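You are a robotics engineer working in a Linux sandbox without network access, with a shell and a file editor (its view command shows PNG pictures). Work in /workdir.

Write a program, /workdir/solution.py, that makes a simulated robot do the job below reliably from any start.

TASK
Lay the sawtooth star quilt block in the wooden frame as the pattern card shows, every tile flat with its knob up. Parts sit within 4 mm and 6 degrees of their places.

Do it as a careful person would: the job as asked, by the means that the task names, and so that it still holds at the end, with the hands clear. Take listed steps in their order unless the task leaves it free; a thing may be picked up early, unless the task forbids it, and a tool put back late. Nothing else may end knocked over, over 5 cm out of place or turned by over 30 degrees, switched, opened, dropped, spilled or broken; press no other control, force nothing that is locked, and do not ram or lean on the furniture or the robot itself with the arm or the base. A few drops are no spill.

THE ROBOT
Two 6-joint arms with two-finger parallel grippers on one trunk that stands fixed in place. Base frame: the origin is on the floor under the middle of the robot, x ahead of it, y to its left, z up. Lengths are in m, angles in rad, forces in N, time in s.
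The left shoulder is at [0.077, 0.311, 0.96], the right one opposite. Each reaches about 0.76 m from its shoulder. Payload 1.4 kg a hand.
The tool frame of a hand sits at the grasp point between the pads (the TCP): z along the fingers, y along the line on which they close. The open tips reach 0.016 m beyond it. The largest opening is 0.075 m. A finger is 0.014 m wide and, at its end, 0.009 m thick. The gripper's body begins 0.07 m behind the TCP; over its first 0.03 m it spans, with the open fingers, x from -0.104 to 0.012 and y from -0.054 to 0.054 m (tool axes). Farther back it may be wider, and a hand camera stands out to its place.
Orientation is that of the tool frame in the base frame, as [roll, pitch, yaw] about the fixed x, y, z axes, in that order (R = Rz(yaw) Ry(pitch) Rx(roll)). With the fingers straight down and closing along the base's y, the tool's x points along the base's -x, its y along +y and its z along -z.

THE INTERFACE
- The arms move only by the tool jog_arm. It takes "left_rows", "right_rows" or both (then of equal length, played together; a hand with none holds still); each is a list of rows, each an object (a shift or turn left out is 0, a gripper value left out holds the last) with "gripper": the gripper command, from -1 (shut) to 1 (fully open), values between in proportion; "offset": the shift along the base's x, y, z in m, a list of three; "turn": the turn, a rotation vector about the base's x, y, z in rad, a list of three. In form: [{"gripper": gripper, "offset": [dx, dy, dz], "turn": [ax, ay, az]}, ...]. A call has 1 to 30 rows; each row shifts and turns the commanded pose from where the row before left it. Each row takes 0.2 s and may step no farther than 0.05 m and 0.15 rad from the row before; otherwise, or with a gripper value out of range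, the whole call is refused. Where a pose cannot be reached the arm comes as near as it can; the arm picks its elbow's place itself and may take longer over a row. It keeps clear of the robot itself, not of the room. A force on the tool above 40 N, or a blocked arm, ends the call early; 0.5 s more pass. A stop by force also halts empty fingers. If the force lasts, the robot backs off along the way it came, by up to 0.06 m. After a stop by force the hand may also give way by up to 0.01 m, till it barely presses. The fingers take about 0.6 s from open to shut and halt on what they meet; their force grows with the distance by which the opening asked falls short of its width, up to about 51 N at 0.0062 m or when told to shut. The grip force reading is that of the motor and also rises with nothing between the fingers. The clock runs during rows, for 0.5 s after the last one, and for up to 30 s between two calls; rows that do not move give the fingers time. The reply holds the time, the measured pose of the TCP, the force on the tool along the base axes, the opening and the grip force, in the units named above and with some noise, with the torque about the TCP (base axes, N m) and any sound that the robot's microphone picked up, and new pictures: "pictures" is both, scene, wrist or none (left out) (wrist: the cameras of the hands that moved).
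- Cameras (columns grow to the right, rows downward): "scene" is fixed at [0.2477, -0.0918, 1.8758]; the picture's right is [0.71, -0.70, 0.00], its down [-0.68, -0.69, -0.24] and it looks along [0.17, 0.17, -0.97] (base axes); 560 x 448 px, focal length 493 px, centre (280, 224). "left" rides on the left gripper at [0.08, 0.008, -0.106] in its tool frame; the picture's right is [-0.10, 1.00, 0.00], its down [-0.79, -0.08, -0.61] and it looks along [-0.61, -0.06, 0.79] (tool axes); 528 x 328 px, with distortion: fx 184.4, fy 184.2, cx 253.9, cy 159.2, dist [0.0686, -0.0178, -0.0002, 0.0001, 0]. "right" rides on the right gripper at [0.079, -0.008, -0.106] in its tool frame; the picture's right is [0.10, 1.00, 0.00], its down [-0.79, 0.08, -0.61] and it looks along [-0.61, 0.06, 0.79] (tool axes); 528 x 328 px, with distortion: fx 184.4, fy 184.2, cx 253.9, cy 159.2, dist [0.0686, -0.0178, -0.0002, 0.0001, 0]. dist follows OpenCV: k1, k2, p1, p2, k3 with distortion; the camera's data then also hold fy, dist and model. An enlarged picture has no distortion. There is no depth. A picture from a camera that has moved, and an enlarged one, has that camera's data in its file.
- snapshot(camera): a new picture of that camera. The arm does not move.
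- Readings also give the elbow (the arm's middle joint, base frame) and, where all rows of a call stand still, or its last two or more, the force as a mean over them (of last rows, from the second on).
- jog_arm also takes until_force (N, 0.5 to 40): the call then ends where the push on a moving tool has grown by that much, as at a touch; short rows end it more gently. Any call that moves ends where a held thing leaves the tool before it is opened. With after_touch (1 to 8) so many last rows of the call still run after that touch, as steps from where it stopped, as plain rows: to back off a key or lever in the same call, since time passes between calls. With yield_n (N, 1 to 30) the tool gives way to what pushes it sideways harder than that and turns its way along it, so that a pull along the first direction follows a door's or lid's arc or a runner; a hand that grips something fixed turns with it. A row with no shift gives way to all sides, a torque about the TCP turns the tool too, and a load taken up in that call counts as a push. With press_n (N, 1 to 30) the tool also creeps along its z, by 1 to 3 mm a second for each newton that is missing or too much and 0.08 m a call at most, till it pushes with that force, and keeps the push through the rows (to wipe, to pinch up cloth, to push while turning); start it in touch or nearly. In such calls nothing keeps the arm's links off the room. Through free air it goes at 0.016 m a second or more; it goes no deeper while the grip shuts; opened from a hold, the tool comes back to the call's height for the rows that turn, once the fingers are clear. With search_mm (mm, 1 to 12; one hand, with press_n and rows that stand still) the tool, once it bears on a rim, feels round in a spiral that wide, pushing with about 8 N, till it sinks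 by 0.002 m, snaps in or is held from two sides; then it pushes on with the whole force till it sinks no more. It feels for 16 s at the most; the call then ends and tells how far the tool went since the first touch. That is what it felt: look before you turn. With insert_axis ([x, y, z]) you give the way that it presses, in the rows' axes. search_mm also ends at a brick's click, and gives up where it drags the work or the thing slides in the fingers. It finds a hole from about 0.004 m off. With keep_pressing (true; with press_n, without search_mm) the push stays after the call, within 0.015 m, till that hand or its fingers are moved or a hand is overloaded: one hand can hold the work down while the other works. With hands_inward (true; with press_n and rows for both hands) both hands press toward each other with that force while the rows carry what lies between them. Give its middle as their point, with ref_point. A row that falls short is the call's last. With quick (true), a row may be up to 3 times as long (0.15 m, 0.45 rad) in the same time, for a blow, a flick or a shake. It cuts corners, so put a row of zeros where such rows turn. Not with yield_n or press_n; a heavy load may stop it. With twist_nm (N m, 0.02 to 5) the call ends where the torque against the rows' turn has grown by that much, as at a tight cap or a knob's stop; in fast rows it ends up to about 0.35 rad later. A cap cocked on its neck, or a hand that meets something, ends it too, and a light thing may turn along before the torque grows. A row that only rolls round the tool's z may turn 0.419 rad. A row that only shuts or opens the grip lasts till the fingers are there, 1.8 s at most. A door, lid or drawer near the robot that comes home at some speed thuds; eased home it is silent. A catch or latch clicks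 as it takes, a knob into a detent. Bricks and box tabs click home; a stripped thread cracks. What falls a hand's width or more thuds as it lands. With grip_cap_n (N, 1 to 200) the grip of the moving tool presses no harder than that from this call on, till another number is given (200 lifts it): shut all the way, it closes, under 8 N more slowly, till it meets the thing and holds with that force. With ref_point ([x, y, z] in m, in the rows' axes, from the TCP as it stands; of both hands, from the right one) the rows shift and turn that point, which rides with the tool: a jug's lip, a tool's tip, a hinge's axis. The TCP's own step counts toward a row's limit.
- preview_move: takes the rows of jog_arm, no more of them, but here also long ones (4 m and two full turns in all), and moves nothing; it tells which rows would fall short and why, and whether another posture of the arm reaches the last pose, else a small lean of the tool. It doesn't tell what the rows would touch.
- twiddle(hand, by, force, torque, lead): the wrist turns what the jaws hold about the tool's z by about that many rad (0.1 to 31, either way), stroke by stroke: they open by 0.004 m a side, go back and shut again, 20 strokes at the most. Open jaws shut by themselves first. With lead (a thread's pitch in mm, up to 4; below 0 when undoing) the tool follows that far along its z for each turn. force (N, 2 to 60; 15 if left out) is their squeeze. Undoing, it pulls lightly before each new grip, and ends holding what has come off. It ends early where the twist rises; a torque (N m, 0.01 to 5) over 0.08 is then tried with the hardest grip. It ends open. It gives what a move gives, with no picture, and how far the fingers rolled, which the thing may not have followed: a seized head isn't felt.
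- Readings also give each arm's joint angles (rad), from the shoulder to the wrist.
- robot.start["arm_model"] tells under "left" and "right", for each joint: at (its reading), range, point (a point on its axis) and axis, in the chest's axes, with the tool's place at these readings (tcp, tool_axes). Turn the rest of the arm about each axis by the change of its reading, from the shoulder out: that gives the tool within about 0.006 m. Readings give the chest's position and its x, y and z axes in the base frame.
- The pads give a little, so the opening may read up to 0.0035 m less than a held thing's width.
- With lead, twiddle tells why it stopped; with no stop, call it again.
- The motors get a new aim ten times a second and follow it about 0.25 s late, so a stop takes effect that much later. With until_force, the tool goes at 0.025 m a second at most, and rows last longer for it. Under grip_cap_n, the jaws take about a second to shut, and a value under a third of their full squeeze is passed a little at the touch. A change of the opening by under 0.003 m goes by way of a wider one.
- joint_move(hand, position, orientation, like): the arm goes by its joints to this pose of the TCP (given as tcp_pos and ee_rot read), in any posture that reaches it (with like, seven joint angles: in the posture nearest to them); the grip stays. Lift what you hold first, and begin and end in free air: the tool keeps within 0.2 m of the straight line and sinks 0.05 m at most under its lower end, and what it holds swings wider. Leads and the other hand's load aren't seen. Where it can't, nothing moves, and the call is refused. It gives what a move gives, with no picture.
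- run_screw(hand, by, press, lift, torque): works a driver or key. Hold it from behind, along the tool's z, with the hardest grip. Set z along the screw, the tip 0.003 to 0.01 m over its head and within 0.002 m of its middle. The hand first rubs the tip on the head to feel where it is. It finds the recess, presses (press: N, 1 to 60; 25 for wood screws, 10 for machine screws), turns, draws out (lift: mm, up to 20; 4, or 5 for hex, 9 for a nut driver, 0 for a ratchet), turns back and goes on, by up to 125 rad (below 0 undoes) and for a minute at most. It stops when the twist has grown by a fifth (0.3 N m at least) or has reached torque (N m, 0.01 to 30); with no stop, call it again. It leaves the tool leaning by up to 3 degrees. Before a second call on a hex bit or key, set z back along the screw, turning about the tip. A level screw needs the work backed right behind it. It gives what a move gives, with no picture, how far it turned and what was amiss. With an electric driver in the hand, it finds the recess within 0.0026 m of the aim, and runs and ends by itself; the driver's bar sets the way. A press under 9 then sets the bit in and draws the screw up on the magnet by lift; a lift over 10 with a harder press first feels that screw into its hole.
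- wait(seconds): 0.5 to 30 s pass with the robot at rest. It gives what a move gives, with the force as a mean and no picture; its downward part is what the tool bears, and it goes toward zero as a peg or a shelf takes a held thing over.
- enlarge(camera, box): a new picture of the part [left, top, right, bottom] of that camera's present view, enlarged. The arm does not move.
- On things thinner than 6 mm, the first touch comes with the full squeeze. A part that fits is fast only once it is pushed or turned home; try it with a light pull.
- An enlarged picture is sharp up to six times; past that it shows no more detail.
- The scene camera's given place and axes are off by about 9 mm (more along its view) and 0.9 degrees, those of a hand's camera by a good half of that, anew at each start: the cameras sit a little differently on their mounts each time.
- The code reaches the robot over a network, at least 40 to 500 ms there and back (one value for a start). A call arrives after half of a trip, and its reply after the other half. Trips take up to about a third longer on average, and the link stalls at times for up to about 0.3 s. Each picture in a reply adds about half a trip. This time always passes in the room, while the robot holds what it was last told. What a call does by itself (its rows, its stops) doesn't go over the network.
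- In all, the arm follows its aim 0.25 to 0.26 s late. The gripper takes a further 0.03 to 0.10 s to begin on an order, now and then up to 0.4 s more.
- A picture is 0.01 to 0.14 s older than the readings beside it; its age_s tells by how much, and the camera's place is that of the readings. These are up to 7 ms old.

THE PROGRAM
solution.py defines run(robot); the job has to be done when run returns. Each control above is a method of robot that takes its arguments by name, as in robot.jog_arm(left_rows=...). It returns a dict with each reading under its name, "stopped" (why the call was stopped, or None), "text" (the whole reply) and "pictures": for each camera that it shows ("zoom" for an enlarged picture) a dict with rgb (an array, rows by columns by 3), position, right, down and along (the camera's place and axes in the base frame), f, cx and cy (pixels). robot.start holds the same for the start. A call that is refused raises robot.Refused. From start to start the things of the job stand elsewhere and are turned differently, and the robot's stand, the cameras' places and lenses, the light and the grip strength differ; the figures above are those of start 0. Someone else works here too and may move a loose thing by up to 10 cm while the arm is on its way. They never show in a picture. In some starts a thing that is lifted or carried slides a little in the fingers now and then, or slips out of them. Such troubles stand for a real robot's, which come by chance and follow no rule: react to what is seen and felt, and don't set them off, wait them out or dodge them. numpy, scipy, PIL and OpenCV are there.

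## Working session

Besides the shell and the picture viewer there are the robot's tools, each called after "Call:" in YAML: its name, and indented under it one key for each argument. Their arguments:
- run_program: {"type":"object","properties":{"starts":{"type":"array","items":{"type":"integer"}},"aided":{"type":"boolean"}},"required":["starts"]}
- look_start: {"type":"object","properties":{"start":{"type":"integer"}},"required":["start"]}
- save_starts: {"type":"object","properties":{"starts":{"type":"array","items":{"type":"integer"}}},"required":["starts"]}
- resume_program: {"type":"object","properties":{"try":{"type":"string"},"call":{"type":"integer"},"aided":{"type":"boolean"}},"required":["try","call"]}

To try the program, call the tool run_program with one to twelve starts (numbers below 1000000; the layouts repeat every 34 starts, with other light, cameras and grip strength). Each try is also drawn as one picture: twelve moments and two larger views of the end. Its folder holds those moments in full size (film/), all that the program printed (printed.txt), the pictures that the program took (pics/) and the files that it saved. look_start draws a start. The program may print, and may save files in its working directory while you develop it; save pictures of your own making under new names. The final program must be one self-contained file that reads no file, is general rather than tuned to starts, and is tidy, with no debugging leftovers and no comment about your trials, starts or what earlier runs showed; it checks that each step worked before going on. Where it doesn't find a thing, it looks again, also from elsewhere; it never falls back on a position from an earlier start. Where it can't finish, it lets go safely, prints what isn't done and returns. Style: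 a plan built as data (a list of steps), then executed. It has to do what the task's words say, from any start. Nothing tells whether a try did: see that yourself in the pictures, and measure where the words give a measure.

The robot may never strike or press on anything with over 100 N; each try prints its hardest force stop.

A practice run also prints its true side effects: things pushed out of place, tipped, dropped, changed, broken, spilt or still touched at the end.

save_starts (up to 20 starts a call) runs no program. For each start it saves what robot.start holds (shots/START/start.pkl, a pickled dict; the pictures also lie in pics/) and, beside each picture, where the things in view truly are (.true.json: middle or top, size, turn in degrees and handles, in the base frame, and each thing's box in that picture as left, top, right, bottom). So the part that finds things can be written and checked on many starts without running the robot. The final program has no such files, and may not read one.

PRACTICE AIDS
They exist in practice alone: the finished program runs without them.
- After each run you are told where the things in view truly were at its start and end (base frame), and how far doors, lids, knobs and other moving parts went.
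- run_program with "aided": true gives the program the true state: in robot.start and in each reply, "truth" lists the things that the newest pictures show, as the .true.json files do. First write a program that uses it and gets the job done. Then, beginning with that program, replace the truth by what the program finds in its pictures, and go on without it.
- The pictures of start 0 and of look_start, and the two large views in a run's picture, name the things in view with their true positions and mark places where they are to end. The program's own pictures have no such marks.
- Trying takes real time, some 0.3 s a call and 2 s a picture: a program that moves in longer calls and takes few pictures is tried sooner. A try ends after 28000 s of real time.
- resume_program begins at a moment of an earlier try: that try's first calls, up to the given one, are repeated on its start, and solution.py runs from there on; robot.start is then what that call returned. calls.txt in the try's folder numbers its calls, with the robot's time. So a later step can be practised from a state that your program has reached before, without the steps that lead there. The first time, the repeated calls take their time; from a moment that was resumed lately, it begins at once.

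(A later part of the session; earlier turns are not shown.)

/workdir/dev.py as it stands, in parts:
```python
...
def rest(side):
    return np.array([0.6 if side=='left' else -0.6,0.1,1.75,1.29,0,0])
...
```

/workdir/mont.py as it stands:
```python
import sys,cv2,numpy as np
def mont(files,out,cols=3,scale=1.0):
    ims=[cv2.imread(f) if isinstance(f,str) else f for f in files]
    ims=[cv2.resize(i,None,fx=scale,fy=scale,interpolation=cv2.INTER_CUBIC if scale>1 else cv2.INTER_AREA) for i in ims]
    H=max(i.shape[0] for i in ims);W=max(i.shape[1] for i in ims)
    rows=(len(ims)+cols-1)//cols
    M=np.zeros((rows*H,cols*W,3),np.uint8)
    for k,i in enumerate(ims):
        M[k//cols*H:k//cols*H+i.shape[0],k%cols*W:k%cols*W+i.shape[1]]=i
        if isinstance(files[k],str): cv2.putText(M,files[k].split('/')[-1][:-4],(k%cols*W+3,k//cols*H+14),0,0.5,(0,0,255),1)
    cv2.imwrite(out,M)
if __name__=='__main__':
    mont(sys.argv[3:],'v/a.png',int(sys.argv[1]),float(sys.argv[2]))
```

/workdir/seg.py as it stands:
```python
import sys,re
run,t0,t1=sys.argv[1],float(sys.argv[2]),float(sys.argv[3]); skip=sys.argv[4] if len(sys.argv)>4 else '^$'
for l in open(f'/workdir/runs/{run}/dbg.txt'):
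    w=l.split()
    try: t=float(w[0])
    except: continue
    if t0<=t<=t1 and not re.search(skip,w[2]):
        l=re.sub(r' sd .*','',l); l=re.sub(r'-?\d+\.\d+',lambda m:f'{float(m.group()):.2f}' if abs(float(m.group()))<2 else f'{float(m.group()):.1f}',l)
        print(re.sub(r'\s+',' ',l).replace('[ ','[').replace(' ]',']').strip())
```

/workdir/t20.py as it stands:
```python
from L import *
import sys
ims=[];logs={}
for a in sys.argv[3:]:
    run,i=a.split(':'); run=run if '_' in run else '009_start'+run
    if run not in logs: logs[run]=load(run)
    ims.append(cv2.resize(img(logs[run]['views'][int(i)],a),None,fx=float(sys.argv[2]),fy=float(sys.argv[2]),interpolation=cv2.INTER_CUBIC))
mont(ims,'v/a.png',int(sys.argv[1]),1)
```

Call:
run_program:
  starts: [13,26,31,29,18,24]

```text
start 13: the program ran to its end; ended at 749 s after 433 calls; force stops 0; side effects: none; picture: runs/022_start13/film.png
truly, at the start (base frame, m): quilt block frame middle [0.52, -0.09, 0.755], turned -90.0 degrees; square tile middle [0.372, 0.064, 0.758], turned -103.0 degrees; square tile middle [0.54, -0.454, 0.756], turned -51.0 degrees; square tile middle [0.547, 0.14, 0.76], turned -50.0 degrees; square tile middle [0.689, -0.201, 0.76], turned 165.0 degrees; large triangle tile middle [0.72, -0.014, 0.756], turned 94.0 degrees; large triangle tile middle [0.622, -0.387, 0.76], turned -79.0 degrees; large triangle tile middle [0.38, 0.28, 0.755], turned 51.0 degrees; large triangle tile middle [0.766, -0.283, 0.752], turned -108.0 degrees; small triangle tile middle [0.742, 0.141, 0.752], turned -87.0 degrees; small triangle tile middle [0.51, -0.262, 0.76], turned 10.0 degrees; small triangle tile middle [0.529, 0.067, 0.76], turned -61.0 degrees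; small triangle tile middle [0.516, -0.344, 0.76], turned -92.0 degrees; small triangle tile middle [0.419, -0.267, 0.76], turned 93.0 degrees; small triangle tile middle [0.684, -0.108, 0.76], turned -86.0 degrees; small triangle tile middle [0.453, -0.422, 0.76], turned 22.0 degrees
truly, at the end (base frame, m): quilt block frame middle [0.52, -0.09, 0.755], turned -90.0 degrees; square tile middle [0.587, -0.022, 0.766], turned -180.0 degrees; square tile middle [0.54, -0.454, 0.756], turned -51.0 degrees; square tile middle [0.547, 0.14, 0.76], turned -50.0 degrees; square tile middle [0.689, -0.201, 0.76], turned 165.0 degrees; large triangle tile middle [0.72, -0.014, 0.756], turned 94.0 degrees; large triangle tile middle [0.622, -0.387, 0.76], turned -79.0 degrees; large triangle tile middle [0.38, 0.28, 0.755], turned 51.0 degrees; large triangle tile middle [0.766, -0.283, 0.752], turned -108.0 degrees; small triangle tile middle [0.722, 0.312, 0.752], turned -76.0 degrees; small triangle tile middle [0.51, -0.262, 0.76], turned 10.0 degrees; small triangle tile middle [0.528, 0.067, 0.76], turned -61.0 degrees; small triangle tile middle [0.516, -0.344, 0.76], turned -92.0 degrees; small triangle tile middle [0.419, -0.267, 0.76], turned 93.0 degrees; small triangle tile middle [0.57, -0.294, 0.76], turned -91.0 degrees; small triangle tile middle [0.453, -0.422, 0.76], turned 22.0 degrees
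Not laid: green square, green square, green square, red small, red small, red small, red small, yellow small, yellow small, yellow small, yellow small, blue large, blue large, blue large, blue large.

start 26: the program ran to its end; ended at 566 s after 368 calls; force stops 0; side effects: none; picture: runs/022_start26/film.png
truly, at the start (base frame, m): quilt block frame middle [0.52, -0.09, 0.755], turned -90.0 degrees; square tile middle [0.371, -0.138, 0.758], turned 82.0 degrees; square tile middle [0.774, -0.264, 0.752], turned 87.0 degrees; square tile middle [0.557, 0.247, 0.76], turned 134.0 degrees; square tile middle [0.547, -0.285, 0.76], turned 5.0 degrees; large triangle tile middle [0.54, 0.095, 0.76], turned 164.0 degrees; large triangle tile middle [0.381, -0.418, 0.761], turned -63.0 degrees; large triangle tile middle [0.735, 0.051, 0.752], turned 130.0 degrees; large triangle tile middle [0.651, -0.365, 0.76], turned 94.0 degrees; small triangle tile middle [0.353, 0.172, 0.751], turned -151.0 degrees; small triangle tile middle [0.751, -0.12, 0.752], turned 110.0 degrees; small triangle tile middle [0.668, -0.155, 0.76], turned 162.0 degrees; small triangle tile middle [0.739, -0.425, 0.752], turned 6.0 degrees; small triangle tile middle [0.536, -0.449, 0.757], turned -22.0 degrees; small triangle tile middle [0.369, 0.013, 0.758], turned -173.0 degrees; small triangle tile middle [0.474, -0.285, 0.76], turned 72.0 degrees
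truly, at the end (base frame, m): quilt block frame middle [0.52, -0.09, 0.755], turned -90.0 degrees; square tile middle [0.371, -0.138, 0.758], turned 82.0 degrees; square tile middle [0.587, -0.022, 0.766], turned 89.0 degrees; square tile middle [0.557, 0.247, 0.76], turned 134.0 degrees; square tile middle [0.547, -0.285, 0.76], turned 5.0 degrees; large triangle tile middle [0.54, 0.095, 0.76], turned 164.0 degrees; large triangle tile middle [0.381, -0.418, 0.761], turned -64.0 degrees; large triangle tile middle [0.735, 0.051, 0.752], turned 130.0 degrees; large triangle tile middle [0.651, -0.365, 0.76], turned 94.0 degrees; small triangle tile middle [0.353, 0.172, 0.751], turned -151.0 degrees; small triangle tile middle [0.43, 0.187, 0.76], turned 135.0 degrees; small triangle tile middle [0.424, 0.098, 0.76], turned 166.0 degrees; small triangle tile middle [0.469, -0.36, 0.76], turned 28.0 degrees; small triangle tile middle [0.536, -0.449, 0.757], turned -22.0 degrees; small triangle tile middle [0.369, 0.013, 0.758], turned -173.0 degrees; small triangle tile middle [0.474, -0.285, 0.76], turned 72.0 degrees
Trying again: the right arm cannot get at the yellow tile.
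Trying again: the right arm cannot get at the green tile.
Trying again: the right arm cannot get at the green tile.
Trying again: the right arm cannot get at the green tile.
Trying again: the right arm cannot get at the green tile.
Trying again: a yellow tile is not where it was.
Not laid: green square, green square, green square, red small, red small, red small, red small, yellow small, yellow small, yellow small, yellow small, blue large, blue large, blue large, blue large.

start 31: the program ran to its end; ended at 577 s after 380 calls; force stops 0; side effects: none; picture: runs/022_start31/film.png
truly, at the start (base frame, m): quilt block frame middle [0.52, -0.19, 0.755], turned -90.0 degrees; square tile middle [0.391, -0.039, 0.76], turned 75.0 degrees; square tile middle [0.757, -0.333, 0.752], turned -71.0 degrees; square tile middle [0.542, 0.198, 0.752], turned -174.0 degrees; square tile middle [0.636, -0.431, 0.76], turned 78.0 degrees; large triangle tile middle [0.412, 0.189, 0.752], turned 7.0 degrees; large triangle tile middle [0.405, -0.473, 0.76], turned 92.0 degrees; large triangle tile middle [0.651, -0.02, 0.76], turned 86.0 degrees; large triangle tile middle [0.537, -0.437, 0.76], turned 159.0 degrees; small triangle tile middle [0.359, 0.04, 0.755], turned -172.0 degrees; small triangle tile middle [0.75, -0.421, 0.752], turned -61.0 degrees; small triangle tile middle [0.458, -0.003, 0.76], turned -81.0 degrees; small triangle tile middle [0.498, -0.526, 0.76], turned -71.0 degrees; small triangle tile middle [0.415, -0.348, 0.76], turned -80.0 degrees; small triangle tile middle [0.651, 0.103, 0.76], turned -73.0 degrees; small triangle tile middle [0.754, -0.186, 0.752], turned 120.0 degrees
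truly, at the end (base frame, m): quilt block frame middle [0.52, -0.19, 0.755], turned -90.0 degrees; square tile middle [0.588, -0.122, 0.766], turned 90.0 degrees; square tile middle [0.493, -0.338, 0.76], turned -59.0 degrees; square tile middle [0.542, 0.198, 0.752], turned -174.0 degrees; square tile middle [0.636, -0.431, 0.76], turned 78.0 degrees; large triangle tile middle [0.412, 0.189, 0.752], turned 7.0 degrees; large triangle tile middle [0.405, -0.473, 0.76], turned 92.0 degrees; large triangle tile middle [0.456, 0.081, 0.76], turned 60.0 degrees; large triangle tile middle [0.537, -0.437, 0.76], turned 159.0 degrees; small triangle tile middle [0.358, 0.04, 0.755], turned -172.0 degrees; small triangle tile middle [0.732, -0.406, 0.752], turned -8.0 degrees; small triangle tile middle [0.458, -0.003, 0.76], turned -81.0 degrees; small triangle tile middle [0.498, -0.527, 0.76], turned -71.0 degrees; small triangle tile middle [0.414, -0.348, 0.76], turned -80.0 degrees; small triangle tile middle [0.651, 0.103, 0.76], turned -73.0 degrees; small triangle tile middle [0.555, 0.0, 0.76], turned -164.0 degrees
Trying again: the right arm cannot get at the red tile.
Trying again: the right arm cannot get at the yellow tile.
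Trying again: the right arm cannot get at the yellow tile.
Trying again: the right arm cannot get at the yellow tile.
Trying again: the right arm cannot get at the yellow tile.
Not laid: green square, green square, green square, red small, red small, red small, red small, yellow small, yellow small, yellow small, yellow small, blue large, blue large, blue large, blue large.

start 29: the program ran to its end; ended at 236 s after 166 calls; force stops 0; side effects: none; picture: runs/022_start29/film.png
truly, at the start (base frame, m): quilt block frame middle [0.47, -0.04, 0.755], turned -90.0 degrees; square tile middle [0.352, 0.229, 0.76], turned 11.0 degrees; square tile middle [0.532, -0.386, 0.759], turned -160.0 degrees; square tile middle [0.574, 0.35, 0.752], turned 13.0 degrees; square tile middle [0.588, -0.227, 0.76], turned 49.0 degrees; large triangle tile middle [0.771, 0.239, 0.752], turned -69.0 degrees; large triangle tile middle [0.365, -0.233, 0.76], turned 0.0 degrees; large triangle tile middle [0.666, 0.067, 0.757], turned -24.0 degrees; large triangle tile middle [0.712, -0.317, 0.752], turned 22.0 degrees; small triangle tile middle [0.452, 0.335, 0.752], turned -118.0 degrees; small triangle tile middle [0.635, -0.12, 0.76], turned 113.0 degrees; small triangle tile middle [0.687, 0.166, 0.752], turned -129.0 degrees; small triangle tile middle [0.386, -0.41, 0.751], turned -46.0 degrees; small triangle tile middle [0.471, -0.201, 0.76], turned 54.0 degrees; small triangle tile middle [0.574, 0.253, 0.76], turned 101.0 degrees; small triangle tile middle [0.67, -0.038, 0.758], turned -128.0 degrees
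truly, at the end (base frame, m): quilt block frame middle [0.47, -0.04, 0.755], turned -90.0 degrees; square tile middle [0.352, 0.229, 0.76], turned 11.0 degrees; square tile middle [0.538, 0.028, 0.766], turned -90.0 degrees; square tile middle [0.574, 0.35, 0.752], turned 13.0 degrees; square tile middle [0.588, -0.227, 0.76], turned 49.0 degrees; large triangle tile middle [0.443, 0.167, 0.76], turned -89.0 degrees; large triangle tile middle [0.365, -0.233, 0.76], turned 0.0 degrees; large triangle tile middle [0.666, 0.067, 0.757], turned -24.0 degrees; large triangle tile middle [0.712, -0.317, 0.752], turned 22.0 degrees; small triangle tile middle [0.452, 0.335, 0.752], turned -118.0 degrees; small triangle tile middle [0.635, -0.12, 0.76], turned 113.0 degrees; small triangle tile middle [0.687, 0.166, 0.752], turned -129.0 degrees; small triangle tile middle [0.386, -0.41, 0.751], turned -46.0 degrees; small triangle tile middle [0.471, -0.201, 0.76], turned 54.0 degrees; small triangle tile middle [0.574, 0.253, 0.76], turned 101.0 degrees; small triangle tile middle [0.471, -0.297, 0.76], turned -151.0 degrees
Not laid: green square, green square, green square, red small, red small, red small, red small, yellow small, yellow small, yellow small, yellow small, blue large, blue large, blue large, blue large.

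start 18: the program ran to its end; ended at 241 s after 168 calls; force stops 0; side effects: none; picture: runs/022_start18/film.png
truly, at the start (base frame, m): quilt block frame middle [0.47, -0.04, 0.755], turned -90.0 degrees; square tile middle [0.499, 0.31, 0.758], turned -62.0 degrees; square tile middle [0.551, -0.239, 0.76], turned 136.0 degrees; square tile middle [0.67, 0.152, 0.757], turned 152.0 degrees; square tile middle [0.647, -0.109, 0.76], turned 19.0 degrees; large triangle tile middle [0.518, 0.233, 0.76], turned 7.0 degrees; large triangle tile middle [0.37, -0.398, 0.756], turned 27.0 degrees; large triangle tile middle [0.693, -0.015, 0.752], turned -97.0 degrees; large triangle tile middle [0.625, -0.351, 0.76], turned -147.0 degrees; small triangle tile middle [0.371, 0.261, 0.76], turned 24.0 degrees; small triangle tile middle [0.459, -0.219, 0.76], turned -89.0 degrees; small triangle tile middle [0.74, 0.31, 0.752], turned 54.0 degrees; small triangle tile middle [0.518, -0.319, 0.76], turned 47.0 degrees; small triangle tile middle [0.337, -0.269, 0.76], turned -103.0 degrees; small triangle tile middle [0.462, 0.13, 0.76], turned 160.0 degrees; small triangle tile middle [0.701, -0.257, 0.752], turned 169.0 degrees
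truly, at the end (base frame, m): quilt block frame middle [0.47, -0.04, 0.755], turned -90.0 degrees; square tile middle [0.536, 0.028, 0.766], turned -180.0 degrees; square tile middle [0.551, -0.239, 0.76], turned 136.0 degrees; square tile middle [0.67, 0.152, 0.757], turned 152.0 degrees; square tile middle [0.647, -0.109, 0.76], turned 19.0 degrees; large triangle tile middle [0.517, 0.233, 0.76], turned 7.0 degrees; large triangle tile middle [0.37, -0.398, 0.756], turned 27.0 degrees; large triangle tile middle [0.672, -0.004, 0.752], turned -90.0 degrees; large triangle tile middle [0.625, -0.351, 0.76], turned -147.0 degrees; small triangle tile middle [0.371, 0.261, 0.76], turned 24.0 degrees; small triangle tile middle [0.459, -0.219, 0.76], turned -89.0 degrees; small triangle tile middle [0.543, 0.138, 0.76], turned 43.0 degrees; small triangle tile middle [0.518, -0.319, 0.76], turned 47.0 degrees; small triangle tile middle [0.337, -0.269, 0.76], turned -103.0 degrees; small triangle tile middle [0.462, 0.13, 0.76], turned 160.0 degrees; small triangle tile middle [0.701, -0.257, 0.752], turned 169.0 degrees
Trying again: the left arm cannot get at the blue tile.
Trying again: a blue tile is not where it was.
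Not laid: green square, green square, green square, red small, red small, red small, red small, yellow small, yellow small, yellow small, yellow small, blue large, blue large, blue large, blue large.

start 24: the program ran to its end; ended at 280 s after 194 calls; force stops 0; side effects: none; picture: runs/022_start24/film.png
truly, at the start (base frame, m): quilt block frame middle [0.47, -0.14, 0.755], turned -90.0 degrees; square tile middle [0.44, 0.104, 0.76], turned 85.0 degrees; square tile middle [0.477, -0.429, 0.76], turned 69.0 degrees; square tile middle [0.336, 0.24, 0.752], turned 110.0 degrees; square tile middle [0.647, -0.128, 0.76], turned -81.0 degrees; large triangle tile middle [0.424, 0.195, 0.76], turned 0.0 degrees; large triangle tile middle [0.379, -0.415, 0.76], turned -96.0 degrees; large triangle tile middle [0.554, 0.107, 0.76], turned 32.0 degrees; large triangle tile middle [0.501, -0.315, 0.76], turned 114.0 degrees; small triangle tile middle [0.37, 0.013, 0.76], turned -118.0 degrees; small triangle tile middle [0.689, -0.221, 0.752], turned 8.0 degrees; small triangle tile middle [0.711, 0.077, 0.752], turned -95.0 degrees; small triangle tile middle [0.679, -0.457, 0.751], turned 48.0 degrees; small triangle tile middle [0.691, -0.286, 0.752], turned -9.0 degrees; small triangle tile middle [0.655, 0.172, 0.759], turned -90.0 degrees; small triangle tile middle [0.328, -0.312, 0.76], turned -66.0 degrees
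truly, at the end (base frame, m): quilt block frame middle [0.47, -0.14, 0.755], turned -90.0 degrees; square tile middle [0.44, 0.104, 0.76], turned 85.0 degrees; square tile middle [0.538, -0.072, 0.766], turned 90.0 degrees; square tile middle [0.336, 0.24, 0.752], turned 110.0 degrees; square tile middle [0.647, -0.128, 0.76], turned -81.0 degrees; large triangle tile middle [0.424, 0.195, 0.76], turned 0.0 degrees; large triangle tile middle [0.379, -0.415, 0.76], turned -96.0 degrees; large triangle tile middle [0.554, 0.107, 0.76], turned 32.0 degrees; large triangle tile middle [0.501, -0.315, 0.76], turned 114.0 degrees; small triangle tile middle [0.37, 0.013, 0.76], turned -118.0 degrees; small triangle tile middle [0.689, -0.221, 0.752], turned 8.0 degrees; small triangle tile middle [0.429, 0.029, 0.76], turned -91.0 degrees; small triangle tile middle [0.678, -0.413, 0.752], turned 71.0 degrees; small triangle tile middle [0.691, -0.286, 0.752], turned -9.0 degrees; small triangle tile middle [0.652, 0.246, 0.752], turned -86.0 degrees; small triangle tile middle [0.328, -0.312, 0.76], turned -66.0 degrees
Trying again: a red tile is not where it was.
Trying again: the right arm cannot get at the yellow tile.
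Not laid: green square, green square, green square, red small, red small, red small, red small, yellow small, yellow small, yellow small, yellow small, blue large, blue large, blue large, blue large.
```

```bash
cd /workdir; cat > sh.py <<'EOF'
import sys,re
for run in sys.argv[1:]:
    print('==',run); cur=''
    for l in open(f'/workdir/runs/{run}/dbg.txt'):
        w=l.split()
        if len(w)<3: continue
        nums=lambda s:[float(x) for x in re.findall(r'-?\d+\.?\d*(?:e-?\d+)?',s)]
        k=w[2]; rest=' '.join(w[3:])
        if k=='shove':
            if cur: print(cur)
            n=nums(rest[:rest.index('{')]); cur='%s %s %s (%.0f %.0f %.0f) way%s %s %s'%(w[0],w[1],w[3][:2],*n,w[-3],w[-2][0],w[-1][:3])
        elif k=='grasp': n=nums(rest); cur+=' lean%.0f'%n[1]
        elif k=='stroke': n=nums(rest); cur+=' [%.0f %.0f %.0f]'%tuple(n[:3]); q=n[3]
        elif k=='SHOVED': n=nums(rest); print(cur,'q%.2f r%.0f>%.0f d(%.0f %.0f %.0f) rot(%.0f %.0f %.0f)'%(q,n[1],n[2],*n[6:9],*[x/17.5 for x in n[3:6]])); cur=''
        elif k=='choose':
            if cur: print(cur)
            n=nums(rest[rest.rindex('['):]); cur='%s %s PICK %s (%.0f %.0f %.0f)'%(w[0],w[1],re.findall(r'(\S+ (?:left|right) \w\w)',rest)[0],*n)
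        elif k=='pick': n=nums(rest); cur+=' %s%.1f[%.0f %.0f %.0f]'%(w[4][0],n[0],*n[4:7])
        elif k=='TROUBLE': print(cur,'!!',rest); cur=''
    print(cur)
EOF
python3 sh.py 022_start13 022_start26 022_start31
```

```text
== 022_start13
96.2 v32 re (694 -114 745) way0 r 1.6 lean44 [0 1 4] [5 1 10] [10 -0 14] q1.17 r661>653 d(-9 -0 3) rot(0 -0 -1)
114.4 v37 PICK 10.154 right re (687 -120 752) lean44 F4.2[-2 0 -7] F3.7[4 -0 5] F6.3[-7 0 -8] F5.5[-5 -0 -8]
152.5 v43 ye (747 151 739) way0 l 4.1 lean55 [4 -1 13] [6 -1 13] [9 1 20] q0.87 r710>697 d(-13 2 2) rot(-1 -0 -0)
174.2 v48 ye (742 155 744) way0 l 3.1 lean52 [1 1 4] [5 -0 11] [11 1 14] q0.92 r697>689 d(-7 3 1) rot(-0 -0 -2)
186.0 v53 ye (734 158 744) way0 l 2.6 lean53 [2 -2 6] [5 -0 11] [15 -1 21] q0.99 r689>689 d(-1 -2 1) rot(0 0 -4)
198.9 v58 ye (733 155 744) way0 l 2.6 lean53 [1 3 4] [6 2 12] [14 -0 24] q1.02 r688>688 d(-0 -3 2) rot(0 0 -3)
217.9 v63 ye (732 152 744) way1 l 3.5 lean50 [2 -2 6] [2 -1 6] [5 -2 2] q1.01 r688>688 d(7 37 1) rot(-0 -1 7)
237.2 v68 ye (739 190 744) way1 l 3.6 lean50 [2 -1 3] [2 -1 3] [5 -1 3] q1.00 r688>688 d(5 38 2) rot(-0 -0 0)
250.3 v73 ye (745 230 744) way1 l 2.6 lean51 [2 0 5] [4 -1 6] [4 -0 2] q1.00 r688>690 d(5 39 1) rot(-0 -1 6)
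263.5 v78 ye (749 271 744) way1 l 2.4 lean50 [2 -1 4] [3 0 6] [5 -0 2] q0.98 r689>694 d(5 39 2) rot(-0 -0 2)
276.9 v83 ye (754 311 745) way-1 l 2.6 lean52 [2 1 3] [3 1 3] [5 3 3] q1.01 r694>690 d(-4 -37 1) rot(-0 0 5)
296.6 v88 ye (750 274 743) way1 l 2.5 lean50 [2 -1 5] [2 1 6] [5 -0 3] q0.97 r691>695 d(4 38 2) rot(0 -1 -1)
316.9 v93 ye (755 312 744) way-1 l 2.6 lean52 [2 1 3] [3 0 5] [5 2 3] q1.00 r695>694 d(-1 -38 2) rot(-0 -0 2)
336.4 v98 ye (753 274 744) way1 l 2.6 lean53 [3 -0 4] [4 2 7] [6 -3 3] q1.01 r694>692 d(-2 37 1) rot(0 -0 -2)
355.9 v103 ye (752 311 744) way-1 l 2.5 lean52 [1 1 2] [2 -0 4] [5 1 3] q1.03 r691>690 d(-2 -39 1) rot(-0 0 -1)
375.0 v108 ye (749 272 744) way1 l 2.5 lean50 [3 -1 4] [3 1 4] [5 -3 3] q0.98 r690>693 d(3 36 3) rot(1 -1 1)
395.4 v113 ye (753 309 745) way-1 l 2.5 lean52 [1 0 3] [2 0 5] [5 2 3] q1.03 r692>689 d(-3 -38 1) rot(-0 -0 2)
415.0 v118 ye (749 272 743) way1 l 2.4 lean50 [2 -2 3] [3 0 5] [6 -1 3] q0.97 r689>689 d(0 38 2) rot(-1 -1 1)
434.4 v123 ye (749 310 744) way-1 l 2.4 lean50 [2 0 3] [2 0 3] [5 1 3] q0.99 r689>688 d(-2 -39 2) rot(-0 -0 1)
453.8 v128 ye (747 272 744) way1 l 2.3 lean50 [1 1 1] [2 -0 3] [-0 -4 -6] q1.01 r688>698 d(11 38 3) rot(-0 -1 1)
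473.2 v133 ye (758 310 745) way-1 l 2.8 lean53 [2 -1 6] [3 -0 7] [5 2 3] q1.00 r696>697 d(1 -38 2) rot(-0 -0 -0)
492.5 v138 ye (757 274 744) way1 l 2.8 lean53 [2 -1 4] [2 1 4] [3 -1 3] q1.00 r697>694 d(-2 39 1) rot(-0 -1 -2)
512.3 v143 ye (754 313 744) way-1 l 2.6 lean52 [1 1 2] [2 0 4] [4 2 2] q1.02 r694>690 d(-4 -38 1) rot(-0 -0 1)
531.6 v148 ye (750 276 744) way1 l 2.5 lean50 [0 1 4] [2 2 5] [4 -1 2] q0.98 r691>689 d(-1 39 1) rot(-0 -1 1)
551.6 v153 ye (749 315 744) way-1 l 2.4 lean50 [1 1 4] [2 0 5] [3 2 3] q1.02 r688>687 d(-2 -37 1) rot(-0 -0 -1)
571.0 v158 ye (746 278 743) way1 l 2.3 lean50 [1 -0 5] [2 2 6] [3 -0 2] q1.02 r687>686 d(-0 40 1) rot(0 -0 -1)
590.7 v163 ye (746 318 744) way-1 l 2.2 lean50 [-0 3 4] [0 1 3] [4 3 3] q1.04 r686>682 d(-3 -37 1) rot(0 -0 1)
610.6 v168 ye (742 280 743) way1 l 2.1 lean50 [2 2 6] [0 1 4] [3 0 2] q1.07 r682>679 d(-3 40 1) rot(-0 -1 2)
629.9 v173 ye (739 320 744) way-1 l 1.9 lean50 [0 0 5] [1 2 4] [3 3 3] q1.11 r679>674 d(-5 -37 2) rot(-0 0 -2)
650.0 v178 ye (734 285 744) way1 l 1.8 lean50 [0 0 4] [1 1 3] [3 1 3] q1.15 r674>674 d(-0 40 3) rot(0 -1 0)
669.8 v183 PICK 5.003 right gr (372 67 748) lean18 F2.1[1 0 -3] F0.5[-0 0 1]
705.1 v188 PICK 1.787 right gr (521 -90 764) lean35 F3.0[1 0 -5] F0.7[1 -0 1]
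== 022_start26
95.7 v40 ye (729 -421 737) way0 r 3.0 lean53 [0 0 5] [4 1 12] [8 1 14] q1.20 r680>667 d(-13 -0 2) rot(-0 -0 -1)
113.7 v45 PICK 10.013 right ye (717 -418 741) lean47 T1.6[4 3 -2] T1.6[-4 -1 -3] T1.2[-3 -2 -2]
140.9 v50 bl (738 55 741) way0 l inf
140.9 v50 bl (738 55 741) way-1 l inf
140.9 v50 PICK inf left bl (738 55 741)
140.9 v50 ye (742 -128 743) way0 l inf
140.9 v50 ye (742 -128 743) way-1 r 4.0 !! the right arm cannot get at the yellow tile
146.0 v51 bl (738 55 741) way0 l inf
146.0 v51 bl (738 55 741) way-1 l inf
146.0 v51 PICK inf left bl (738 55 741)
146.0 v51 ye (747 -137 739) way0 l inf
146.0 v51 ye (747 -137 739) way-1 l inf
146.0 v51 PICK inf left ye (747 -137 739)
146.0 v51 gr (774 -266 737) way0 l inf
146.0 v51 gr (774 -266 737) way1 r 4.9 lean59 [2 -0 7] [2 3 5] [3 0 4] q0.97 r715>705 d(-13 38 2) rot(0 -0 -1)
163.3 v56 bl (738 55 741) way0 l inf
163.3 v56 bl (738 55 741) way-1 l inf
163.3 v56 PICK inf left bl (738 55 741)
163.3 v56 ye (747 -137 739) way0 l inf
163.3 v56 ye (747 -137 739) way-1 l inf
163.3 v56 PICK inf left ye (747 -137 739)
163.3 v56 gr (762 -228 740) way0 r 4.5 lean50 [1 0 5] [4 -1 12] [9 1 14] q0.86 r706>695 d(-10 -0 2) rot(-0 -0 0)
174.0 v61 bl (738 55 741) way0 l inf
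174.0 v61 bl (738 55 741) way-1 l inf
174.0 v61 PICK inf left bl (738 55 741)
174.0 v61 ye (747 -137 739) way0 l inf
174.0 v61 ye (747 -137 739) way-1 l inf
174.0 v61 PICK inf left ye (747 -137 739)
174.0 v61 gr (752 -229 741) way0 r 3.8 lean47 [1 -1 4] [3 0 10] [7 1 11] q0.91 r695>681 d(-14 -1 0) rot(0 -0 -0)
183.9 v66 gr (737 -230 740) way0 r 2.9 lean50 [0 1 4] [4 0 11] [8 2 14] q1.13 r680>668 d(-12 1 2) rot(0 -0 1)
199.9 v71 PICK 12.247 right gr (724 -230 740) !! the right arm cannot get at the green tile
205.1 v72 bl (738 55 741) way0 l inf
205.1 v72 bl (738 55 741) way-1 l inf
205.1 v72 PICK inf left bl (738 55 741)
205.1 v72 ye (747 -137 739) way0 l inf
205.1 v72 ye (747 -137 739) way-1 l inf
205.1 v72 PICK inf left ye (747 -137 739)
205.1 v72 gr (727 -228 738) way0 r 2.3 lean44 [2 0 6] [4 -0 11] [14 2 19] q1.09 r668>668 d(-0 2 3) rot(0 -0 3)
218.7 v77 PICK 12.103 right gr (724 -229 740) !! the right arm cannot get at the green tile
224.2 v78 bl (738 55 741) way0 l inf
224.2 v78 bl (738 55 741) way-1 l inf
224.2 v78 PICK inf left bl (738 55 741)
224.2 v78 ye (747 -137 739) way0 l inf
224.2 v78 ye (747 -137 739) way-1 l inf
224.2 v78 PICK inf left ye (747 -137 739)
224.2 v78 gr (726 -228 739) way0 r 2.7 lean39 [0 -1 3] [4 -1 10] [15 -0 18] q0.93 r667>669 d(2 -2 2) rot(-0 -0 0)
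237.4 v83 PICK 12.262 right gr (725 -229 740) !! the right arm cannot get at the green tile
242.9 v84 bl (738 55 741) way0 l inf
242.9 v84 bl (738 55 741) way-1 l inf
242.9 v84 PICK inf left bl (738 55 741)
242.9 v84 ye (747 -137 739) way0 l inf
242.9 v84 ye (747 -137 739) way-1 l inf
242.9 v84 PICK inf left ye (747 -137 739)
242.9 v84 gr (726 -231 738) way-1 r 3.3 lean44 [2 -0 5] [4 2 3] [4 -0 3] q1.11 r667>665 d(1 -38 2) rot(0 -0 2)
256.7 v89 PICK 12.229 right gr (724 -270 740) !! the right arm cannot get at the green tile
262.7 v90 bl (738 55 741) way0 l inf
262.7 v90 bl (738 55 741) way-1 l inf
262.7 v90 PICK inf left bl (738 55 741)
262.7 v90 ye (747 -137 739) way0 l inf
262.7 v90 ye (747 -137 739) way-1 l inf
262.7 v90 PICK inf left ye (747 -137 739)
262.7 v90 gr (730 -268 737) way-1 r 3.4 lean40 [1 -0 4] [1 3 1] [3 -1 3] q1.05 r663>665 d(3 -40 3) rot(-0 -0 1)
277.3 v95 PICK 11.212 right gr (725 -312 740) lean47 T1.3[-2 -2 -3]
295.6 v98 bl (738 55 741) way0 l inf
295.6 v98 bl (738 55 741) way-1 l inf
295.6 v98 PICK inf left bl (738 55 741)
295.6 v98 ye (747 -137 739) way0 l inf
295.6 v98 ye (747 -137 739) way-1 l inf
295.6 v98 PICK inf left ye (747 -137 739)
304.5 v99 bl (742 57 741) way0 l inf
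304.5 v99 bl (742 57 741) way-1 l inf
304.5 v99 PICK inf left bl (742 57 741) !! a yellow tile is not where it was
318.3 v102 bl (742 57 741) way0 l inf
318.3 v102 bl (742 57 741) way-1 l inf
318.3 v102 PICK inf left bl (742 57 741)
318.3 v102 ye (748 -133 739) way0 l inf
318.3 v102 ye (748 -133 739) way-1 l inf
318.3 v102 PICK inf left ye (748 -133 739)
328.5 v103 bl (742 57 741) way0 l inf
328.5 v103 bl (742 57 741) way-1 l inf
328.5 v103 PICK inf left bl (742 57 741)
339.1 v104 ye (748 -136 737) way0 l inf
339.1 v104 ye (748 -136 737) way-1 l inf
339.1 v104 PICK inf left ye (748 -136 737)
339.1 v104 PICK 8.431 right ye (672 -164 750) lean40 F4.8[-1 2 -8] F1.2[0 -3 1]
361.6 v108 bl (742 57 741) way0 l inf
361.6 v108 bl (742 57 741) way-1 l inf
361.6 v108 PICK inf left bl (742 57 741)
361.6 v108 ye (748 -136 737) way0 r 3.3 lean54 [1 2 6] [4 1 13] [8 1 15] q0.95 r706>695 d(-10 -7 2) rot(-0 -0 -0)
374.5 v113 bl (742 57 741) way0 l inf
374.5 v113 bl (742 57 741) way-1 l inf
374.5 v113 PICK inf left bl (742 57 741)
374.5 v113 ye (735 -135 741) way0 r 2.8 lean47 [2 1 4] [2 -0 8] [6 0 10] q0.90 r696>681 d(-15 -1 0) rot(-0 0 -6)
384.5 v118 bl (742 57 741) way0 l inf
384.5 v118 bl (742 57 741) way-1 l inf
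384.5 v118 PICK inf left bl (742 57 741)
384.5 v118 ye (721 -137 741) way0 r 2.5 lean44 [2 1 6] [4 -0 11] [11 -0 15] q0.97 r679>673 d(-6 -3 3) rot(0 0 -15)
400.5 v123 ye (714 -142 741) way0 r 2.0 lean45 [-1 -2 3] [3 1 8] [12 -1 16] q1.05 r672>673 d(1 -2 0) rot(-0 -0 -2)
410.1 v128 ye (715 -144 741) way0 r 2.1 lean45 [2 0 6] [4 0 12] [12 3 19] q1.06 r672>677 d(6 -3 -1) rot(0 -0 -0)
426.6 v133 bl (742 57 741) way0 l inf
426.6 v133 bl (742 57 741) way-1 l inf
426.6 v133 PICK inf left bl (742 57 741)
426.6 v133 ye (719 -145 736) way0 r 2.6 lean44 [-0 -0 3] [6 1 13] [14 1 19] q1.00 r677>675 d(-2 2 8) rot(-1 0 1)
437.2 v138 ye (717 -143 740) way-1 r 3.3 lean47 [0 2 2] [3 0 3] [4 2 3] q1.11 r674>666 d(-0 -38 2) rot(0 1 6)
453.8 v143 PICK 12.043 right ye (716 -183 740) lean44 T1.9[-3 -2 -5] T0.4[1 -0 0]
481.8 v147 bl (742 57 741) way0 l inf
481.8 v147 bl (742 57 741) way-1 l inf
481.8 v147 PICK inf left bl (742 57 741)
493.8 v148 bl (742 57 741) way0 l inf
493.8 v148 bl (742 57 741) way-1 l inf
493.8 v148 PICK inf left bl (742 57 741)
493.8 v148 PICK 5.047 right gr (519 -359 746) lean18 F2.2[0 3 -3] F0.9[0 -2 1]
523.8 v153 PICK 1.884 right gr (521 -92 761) lean35 F3.3[0 0 -5] F0.5[-1 0 1]
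== 022_start31
84.7 v25 PICK 9.701 right bl (656 -22 748) lean44 F4.3[-4 -1 -6] F5.5[-6 -1 -7] F0.7[1 -1 0]
116.5 v30 re (712 -78 745) way0 r 2.4 lean56 [1 2 3] [5 2 12] [12 2 17] q0.98 r689>685 d(-3 -5 3) rot(1 1 4)
130.3 v35 re (710 -85 753) way0 r 1.8 lean61 [1 -1 3] [3 -0 10] [12 0 15] q1.10 r685>682 d(-3 -1 1) rot(1 2 3)
140.9 v40 re (708 -87 753) way0 r 1.8 lean62 [0 -0 1] [4 -0 10] [11 2 15] q1.11 r682>679 d(-3 -1 2) rot(1 2 2)
157.9 v45 re (705 -87 754) way-1 r 2.5 lean65 [-2 2 3] [0 1 -1] [0 2 -5] q1.16 r677>687 d(20 -31 -6) rot(4 -17 27)
175.0 v50 PICK 12.349 right re (723 -119 745) !! the right arm cannot get at the red tile
180.6 v51 re (722 -117 742) way-1 r 3.5 lean45 [-0 3 1] [4 1 3] [5 3 3] q1.07 r687>687 d(9 -35 3) rot(-0 -0 2)
194.8 v56 re (732 -157 745) way-1 r 2.2 lean45 [1 1 3] [4 5 3] [4 4 3] q1.08 r686>685 d(5 -35 3) rot(0 -0 -3)
206.3 v61 re (737 -196 745) way-1 r 1.9 lean45 [1 2 2] [3 4 4] [3 4 3] q1.12 r684>679 d(-1 -37 3) rot(-0 0 8)
218.0 v66 PICK 11.306 right re (736 -236 745) lean44 T2.0[-3 -0 -4] T1.3[3 0 2]
243.7 v70 re (743 -181 739) way0 r 2.3 lean54 [1 1 4] [6 1 13] [10 1 15] q0.93 r718>706 d(-12 -2 3) rot(0 -0 1)
259.1 v76 re (761 -217 745) way0 r 2.3 lean51 [1 2 2] [6 0 11] [9 -0 13] q1.01 r703>689 d(-14 -2 3) rot(0 -0 0)
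276.2 v81 re (745 -221 745) way0 r 1.9 lean45 [2 -1 4] [5 -0 10] [9 1 12] q0.99 r689>675 d(-14 -1 3) rot(0 -0 -1)
293.1 v86 re (730 -221 744) way0 r 1.8 lean45 [0 3 2] [6 2 10] [12 1 14] q1.15 r673>666 d(-7 -2 3) rot(0 -0 2)
310.2 v91 PICK 10.760 right re (722 -225 745) lean40 T1.2[2 -4 -2]
330.0 v94 gr (760 -335 740) way0 r 2.3 lean48 [1 -1 3] [5 -0 11] [12 0 14] q0.97 r700>691 d(-10 1 3) rot(-0 0 -1)
342.7 v99 gr (750 -334 745) way0 r 1.7 lean48 [-1 1 -0] [3 1 9] [9 -1 11] q1.07 r691>678 d(-13 -1 0) rot(-0 -0 -0)
353.1 v104 gr (737 -334 744) way0 r 1.6 lean45 [1 1 2] [4 1 9] [11 -3 14] q1.11 r678>672 d(-7 -3 0) rot(-0 -0 -5)
363.8 v109 PICK 10.377 right gr (731 -337 744) lean44 T0.4[-1 -1 -0]
385.5 v112 ye (755 -411 740) way0 r 2.7 lean51 [-0 2 3] [6 3 11] [8 1 14] q1.02 r705>690 d(-15 2 3) rot(0 -0 -1)
398.7 v117 ye (741 -413 744) way0 r 3.0 lean45 [1 1 2] [3 1 8] [12 1 15] q0.99 r691>685 d(-5 3 0) rot(0 0 2)
409.4 v122 ye (736 -409 745) way0 r 2.8 lean45 [-0 0 1] [5 -0 12] [15 3 22] q1.05 r684>684 d(1 3 3) rot(-0 -0 3)
426.2 v127 PICK 14.001 right ye (736 -405 744) !! the right arm cannot get at the yellow tile
431.2 v128 ye (736 -406 741) way-1 r 2.5 lean54 [1 2 2] [6 12 0] [2 7 -3] q1.19 r682>681 d(-8 -35 2) rot(0 0 49)
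445.4 v133 PICK 13.381 right ye (726 -440 744) !! the right arm cannot get at the yellow tile
453.8 v135 ye (727 -441 741) way1 r 2.9 lean40 [-0 3 3] [4 -2 1] [3 3 3] q0.98 r681>682 d(7 41 3) rot(0 -0 -4)
467.3 v140 PICK 13.499 right ye (735 -396 744) !! the right arm cannot get at the yellow tile
476.1 v142 ye (735 -395 740) way-1 r 2.1 lean48 [1 3 1] [4 2 0] [2 2 -0] q1.18 r680>672 d(-15 -40 2) rot(-0 -0 7)
489.5 v147 PICK 13.372 right ye (717 -439 744) !! the right arm cannot get at the yellow tile
494.4 v148 ye (718 -438 741) way1 r 2.5 lean40 [-0 2 2] [1 2 2] [4 0 3] q1.07 r672>675 d(10 37 3) rot(0 -1 -4)
508.9 v153 PICK 3.457 right gr (392 -41 748) lean12 F1.4[2 -1 1] F1.1[2 -2 1]
534.2 v158 PICK 0.812 right gr (522 -191 765) lean30 F1.5[-1 -3 -2] F0.8[-1 -0 1]
```

```bash
cd /workdir && python3 sh.py 022_start29 022_start18 022_start24 | grep -v inf; python3 seg.py 022_start13 114 150 'tile|frame'; python3 seg.py 022_start31 84 100 'tile|frame'; cat L.py | head -20
```

```text
== 022_start29
81.4 v29 bl (771 247 736) way0 l 2.4 lean48 [1 -2 5] [6 -1 14] [12 -2 16] q0.94 r715>709 d(-7 -3 5) rot(0 -0 -0)
96.3 v34 bl (767 248 741) way0 l 1.9 lean51 [2 2 4] [3 1 8] [8 -0 11] q1.10 r707>695 d(-12 0 0) rot(0 -0 1)
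104.6 v39 PICK 11.591 left bl (753 247 741) lean47 T1.7[2 -1 -4] T0.3[-0 1 -0]
125.4 v43 re (681 -44 733) way0 r 2.2 lean51 [-1 -2 3] [5 -0 11] [13 -5 19] q1.08 r663>663 d(-0 1 3) rot(-0 -1 -10)
143.1 v48 re (674 -50 745) way0 r 1.5 lean47 [0 -0 2] [4 0 9] [12 -4 14] q1.07 r663>662 d(0 -4 1) rot(-1 -1 -12)
157.4 v53 PICK 9.750 right re (675 -54 744) lean47 T0.9[-1 2 -2]
174.0 v56 PICK 3.337 right gr (541 -383 743) lean18 F2.1[0 -2 -3] F1.0[1 -0 1]
192.1 v61 PICK 0.899 left gr (475 -40 762) lean24 F3.4[-1 1 -5] F0.7[-1 0 1]
== 022_start18
76.2 v28 PICK 9.768 left ye (729 319 741) lean44 T1.6[-2 -1 -4] T1.1[-0 0 -2]
99.4 v32 bl (696 -6 734) way0 l 3.3 lean51 [1 1 4] [3 -0 12] [9 -0 14] q0.97 r704>694 d(-9 5 3) rot(0 -0 1)
110.0 v37 bl (683 -6 743) way0 l 2.6 lean48 [0 0 4] [3 -1 10] [9 -1 12] q1.01 r693>691 d(1 7 -9) rot(0 -0 7)
118.1 v42 bl (684 3 733) way0 l 2.8 lean51 [1 -0 5] [6 0 16] [14 -2 23] q1.09 r691>691 d(-0 1 3) rot(0 -0 0)
127.3 v47 bl (684 3 733) way0 l 3.5 lean46 [-2 3 3] [3 2 12] [14 0 20] q1.04 r680>681 d(1 0 4) rot(-0 -0 0)
142.5 v52 PICK 14.141 left bl (672 1 745) !! the left arm cannot get at the blue tile
147.4 v53 bl (667 0 744) way1 r 2.3 !! a blue tile is not where it was
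174.6 v57 PICK 3.766 left gr (500 315 746) lean24 F3.0[2 1 -4] F1.0[-1 -2 1]
200.1 v62 PICK 0.814 left gr (473 -36 764) lean30 F4.6[1 -0 -7] F0.5[-0 -0 -1]
== 022_start24
81.5 v30 re (664 161 741) way1 l 0.7 lean55 [-0 -2 2] [2 -3 1] [6 -4 5] q1.24 r617>617 d(6 31 1) rot(-0 -4 12)
100.3 v35 PICK 9.630 left re (668 195 747) lean47 T1.5[4 3 -1] !! a red tile is not where it was
115.3 v40 ye (721 86 740) way0 l 2.3 lean50 [0 -1 2] [5 -2 11] [8 0 14] q0.99 r698>683 d(-14 5 3) rot(0 0 0)
127.4 v45 ye (710 89 743) way0 l 1.8 lean50 [-1 -2 3] [3 -0 10] [8 0 12] q1.13 r683>670 d(-12 4 -0) rot(0 0 -0)
135.9 v50 PICK 9.668 left ye (698 94 743) lean47 T1.1[-1 2 -3]
152.3 v53 ye (666 -464 737) way0 r 0.8 lean57 [-1 1 2] [7 1 11] [17 -0 19] q1.33 r624>627 d(3 2 3) rot(-0 -1 2)
169.5 v58 ye (665 -463 746) way0 r 0.8 lean55 [-1 -1 2] [5 0 10] [15 0 18] q1.32 r628>629 d(1 -0 1) rot(-1 -1 1)
184.5 v63 PICK 9.512 right ye (667 -462 745) !! the right arm cannot get at the yellow tile
189.9 v64 ye (666 -463 743) way1 r 0.9 lean61 [-0 -2 2] [3 -1 1] [3 -1 1] q1.36 r627>620 d(1 37 -1) rot(5 -15 22)
201.8 v69 re (665 194 746) way1 l 0.5 lean56 [-0 -2 2] [1 -2 -3] [-0 -0 -2] q1.30 r611>609 d(4 40 -2) rot(6 -24 -23)
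219.1 v74 PICK 3.373 right gr (477 -433 748) lean6 F3.7[-3 1 -5] F0.8[0 0 1]
245.1 v79 PICK 0.537 right gr (470 -145 763) lean24 F2.5[1 2 -4] F1.2[1 -3 1]
114.4 v37 SHOVED r 0 661.3 652.6 [4.2 -0.36 -14.3 -8.9 -0.41 2.9]
114.4 v37 choose None None 10.2 right red [687.3 -120.0 752.0]
120.2 v38 grasp right 10.3 44.0 [0.28 1.22 0.88 0.27 0.02 0.01]
122.7 v39 pick error False 4.2 [9.0 9.1 -0.06] [-1.59 0.13 -6.6]
128.5 v40 pick error False 3.7 [-11.3 -1.46 5.9] [3.7 -0.40 5.0]
134.3 v41 pick error False 6.3 [9.0 29.2 -0.48] [-7.1 0.40 -8.3]
140.2 v42 pick error False 5.5 [1.84 15.7 5.3] [-4.8 -0.15 -7.9]
140.2 v42 unsqueezed [-1.24 0. 1.24 -0. -0.13 -0.]
144.3 v42 destination False [581.1 -301.0 748.3] [-0.05 0.75 1.80 -0.16 0.21 -0.18]
149.1 v42 set down [-6.2 3.0 -4.8 -1.64 -1.23 0.70]
84.7 v23 spot red 0.82 127 [427.5 -359.0 748.0] 0.73 99.9
84.7 v24 spot yellow 0.80 118 [505.8 -518.8 748.7] 0.48 -160.8
84.7 v24 spot blue 0.83 100 [411.1 -477.2 748.0] 0.36 91.7
84.7 v24 spot blue 0.91 196 [540.7 -437.6 747.8] 0.30 158.8
84.7 v25 spot green 0.89 153 [638.8 -435.6 748.5] 0.42 -12.0
84.7 v25 choose None None 9.7 right blue [656.0 -22.3 747.8]
92.1 v26 grasp right 9.6 44.0 [0.44 1.22 0.88 0.24 0.01 -0.01]
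94.4 v27 pick error False 4.3 [3.3 7.8 -3.5] [-3.6 -0.70 -6.2]
99.6 v28 pick error False 5.5 [-0.44 21.7 2.6] [-5.9 -0.63 -7.3]
"""log helpers"""
import pickle,glob,cv2,numpy as np
import quilt as Q
from quilt import *
from mont import mont
np.set_printoptions(precision=2,suppress=True,linewidth=200)
def load(run): return pickle.load(open(f'/workdir/runs/{run}/log.pkl','rb'))
def mkview(d):
    p=dict(d['picture']); p['rgb']=cv2.imdecode(p['png'],cv2.IMREAD_COLOR)
    v=View(p,d['camera'],d['hand']); v.hidden=v.covering([apply(d['hand'],b) for b in [*finger_bodies(d['width']),PALM]]); v.raw=p['rgb']; return v
def img(d,label=None):
    im=cv2.imdecode(d['picture']['png'],cv2.IMREAD_COLOR)[...,::-1].copy()
    if label is not None: cv2.putText(im,str(label),(4,16),0,0.6,(0,0,255),2)
    return im
def show(log,idx,cols=3,scale=1.0,out='v/a.png'):
    mont([cv2.resize(img(log['views'][i],i),(528,328)) for i in idx],out,cols,scale)
def draw(v,pose,edges,sc=2,im=None):
    if im is None: im=cv2.resize(v.raw[...,::-1].astype(np.uint8),None,fx=sc,fy=sc,interpolation=cv2.INTER_CUBIC)
    E=edges(apply(inv(pose),v.camera[:3,3]))
    for u,m in zip(v.project(apply(pose,E[:,:3])),E[:,9]): cv2.circle(im,tuple(np.round((u+.5)*sc-.5).astype(int).tolist()),1,[(255,255,0),(255,255,0),(0,255,0),(255,0,255),(0,0,255)][int(m)],-1)
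```

```bash
cd /workdir && python3 seg.py 022_start24 100 116 'frame'; python3 seg.py 022_start18 140 175 'frame'; python3 seg.py 022_start26 304 319 'frame|shove|choose'
```

```text
100.3 v35 tile red 0.80 127 [-2.6 -64.5 205.7 14.2 6.3 1.37]
100.3 v35 SHOVED r 1 617.1 617.0 [-2.6 -64.5 205.7 6.2 31.4 1.37]
100.3 v35 choose None None 9.6 left red [668.0 195.1 746.6]
105.9 v36 tile red 0.68 129 [17.8 -3.7 21. -0.65 -1.98 -3.5]
105.9 v36 grasp left 9.6 47.0 [-0.18 1.33 0.58 0.68 0.07 -0.24]
107.7 v37 tile red 0.58 128 [-8.5 25.1 -27.9 0.59 2.6 0.]
107.7 v37 pick error True 1.47 [3.5 19.0 -27.1] [4.0 2.6 -0.89]
111.9 v38 tile red 0.32 97 [823.7 299.7 2363.8 -10.8 -1.57 3.0]
115.3 v40 spot red 0.75 127 [664.9 193.7 745.6] 22.3 119.2
115.3 v40 missing [0, 0, 0, 0]
115.3 v40 TROUBLE a red tile is not where it was
115.3 v40 shove yellow [721.0 85.9 740.1] {0: 0} 0 left 2.4
140.8 v50 stroke off [13.7 0.32 20.3] 1.04
142.5 v52 tile blue 0.63 158 [-1.69 -2.2 0.07 10.7 -4.9 3.9]
142.5 v52 SHOVED r 0 680.4 681.0 [-1.69 -2.2 0.07 0.66 0.06 3.9]
142.5 v52 choose None None 14.1 left blue [671.8 0.86 744.5]
147.4 v53 tile blue 0.48 153 [-249.3 208.3 -2150.4 -4.7 -0.55 -0.41]
147.4 v53 TROUBLE the left arm cannot get at the blue tile
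147.4 v53 shove blue [667.1 0.31 744.1] {1: 0, -1: 4} 1 right 2.3
159.1 v54 tile blue 0.35 170 [243.9 -239.5 2158.8 15.6 -1.14 -15.3]
164.1 v56 spot blue 0.54 169 [705.4 17.2 715.8] 0.78 -90.9
164.1 v56 missing [0, 0, 0, 0]
164.1 v56 TROUBLE a blue tile is not where it was
164.1 v56 shove blue [705.4 17.2 715.8] {0: 0} 0 left inf
164.1 v56 shove blue [705.4 17.2 715.8] {1: 0, -1: 4} 1 left inf
164.1 v56 choose None None inf left blue [705.4 17.2 715.8]
174.6 v57 tile blue 0.47 168 [17.5 -4.7 34.1 16.2 -31.5 7.2]
174.6 v57 shove blue [721.6 -14.3 723.0] {0: 0} 0 left inf
174.6 v57 shove blue [721.6 -14.3 723.0] {1: 0, -1: 4} 1 left inf
174.6 v57 choose None None inf left blue [721.6 -14.3 723.0]
174.6 v57 choose green [67.8 67.8] 3.8 left green [499.9 314.9 746.3]
304.5 v99 tile blue 0.81 151 [2.8 -5.1 5.0 3.7 1.49 -0.32]
315.3 v100 tile yellow 0.37 118 [-40.4 16.4 -106.8 2.2 4.3 -2.9]
318.3 v102 spot yellow 0.77 118 [747.9 -132.6 738.9] 0.50 20.2
318.3 v102 missing [0, 0, 0, 0]
318.3 v102 TROUBLE a yellow tile is not where it was
```

```bash
cd /workdir && OMP_NUM_THREADS=1 python3 t20.py 3 1 022_start24:36 022_start24:37 022_start24:38 022_start18:52 022_start18:53 022_start18:54 022_start18:56 022_start18:57 022_start26:100
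```

```text
(no output)
```

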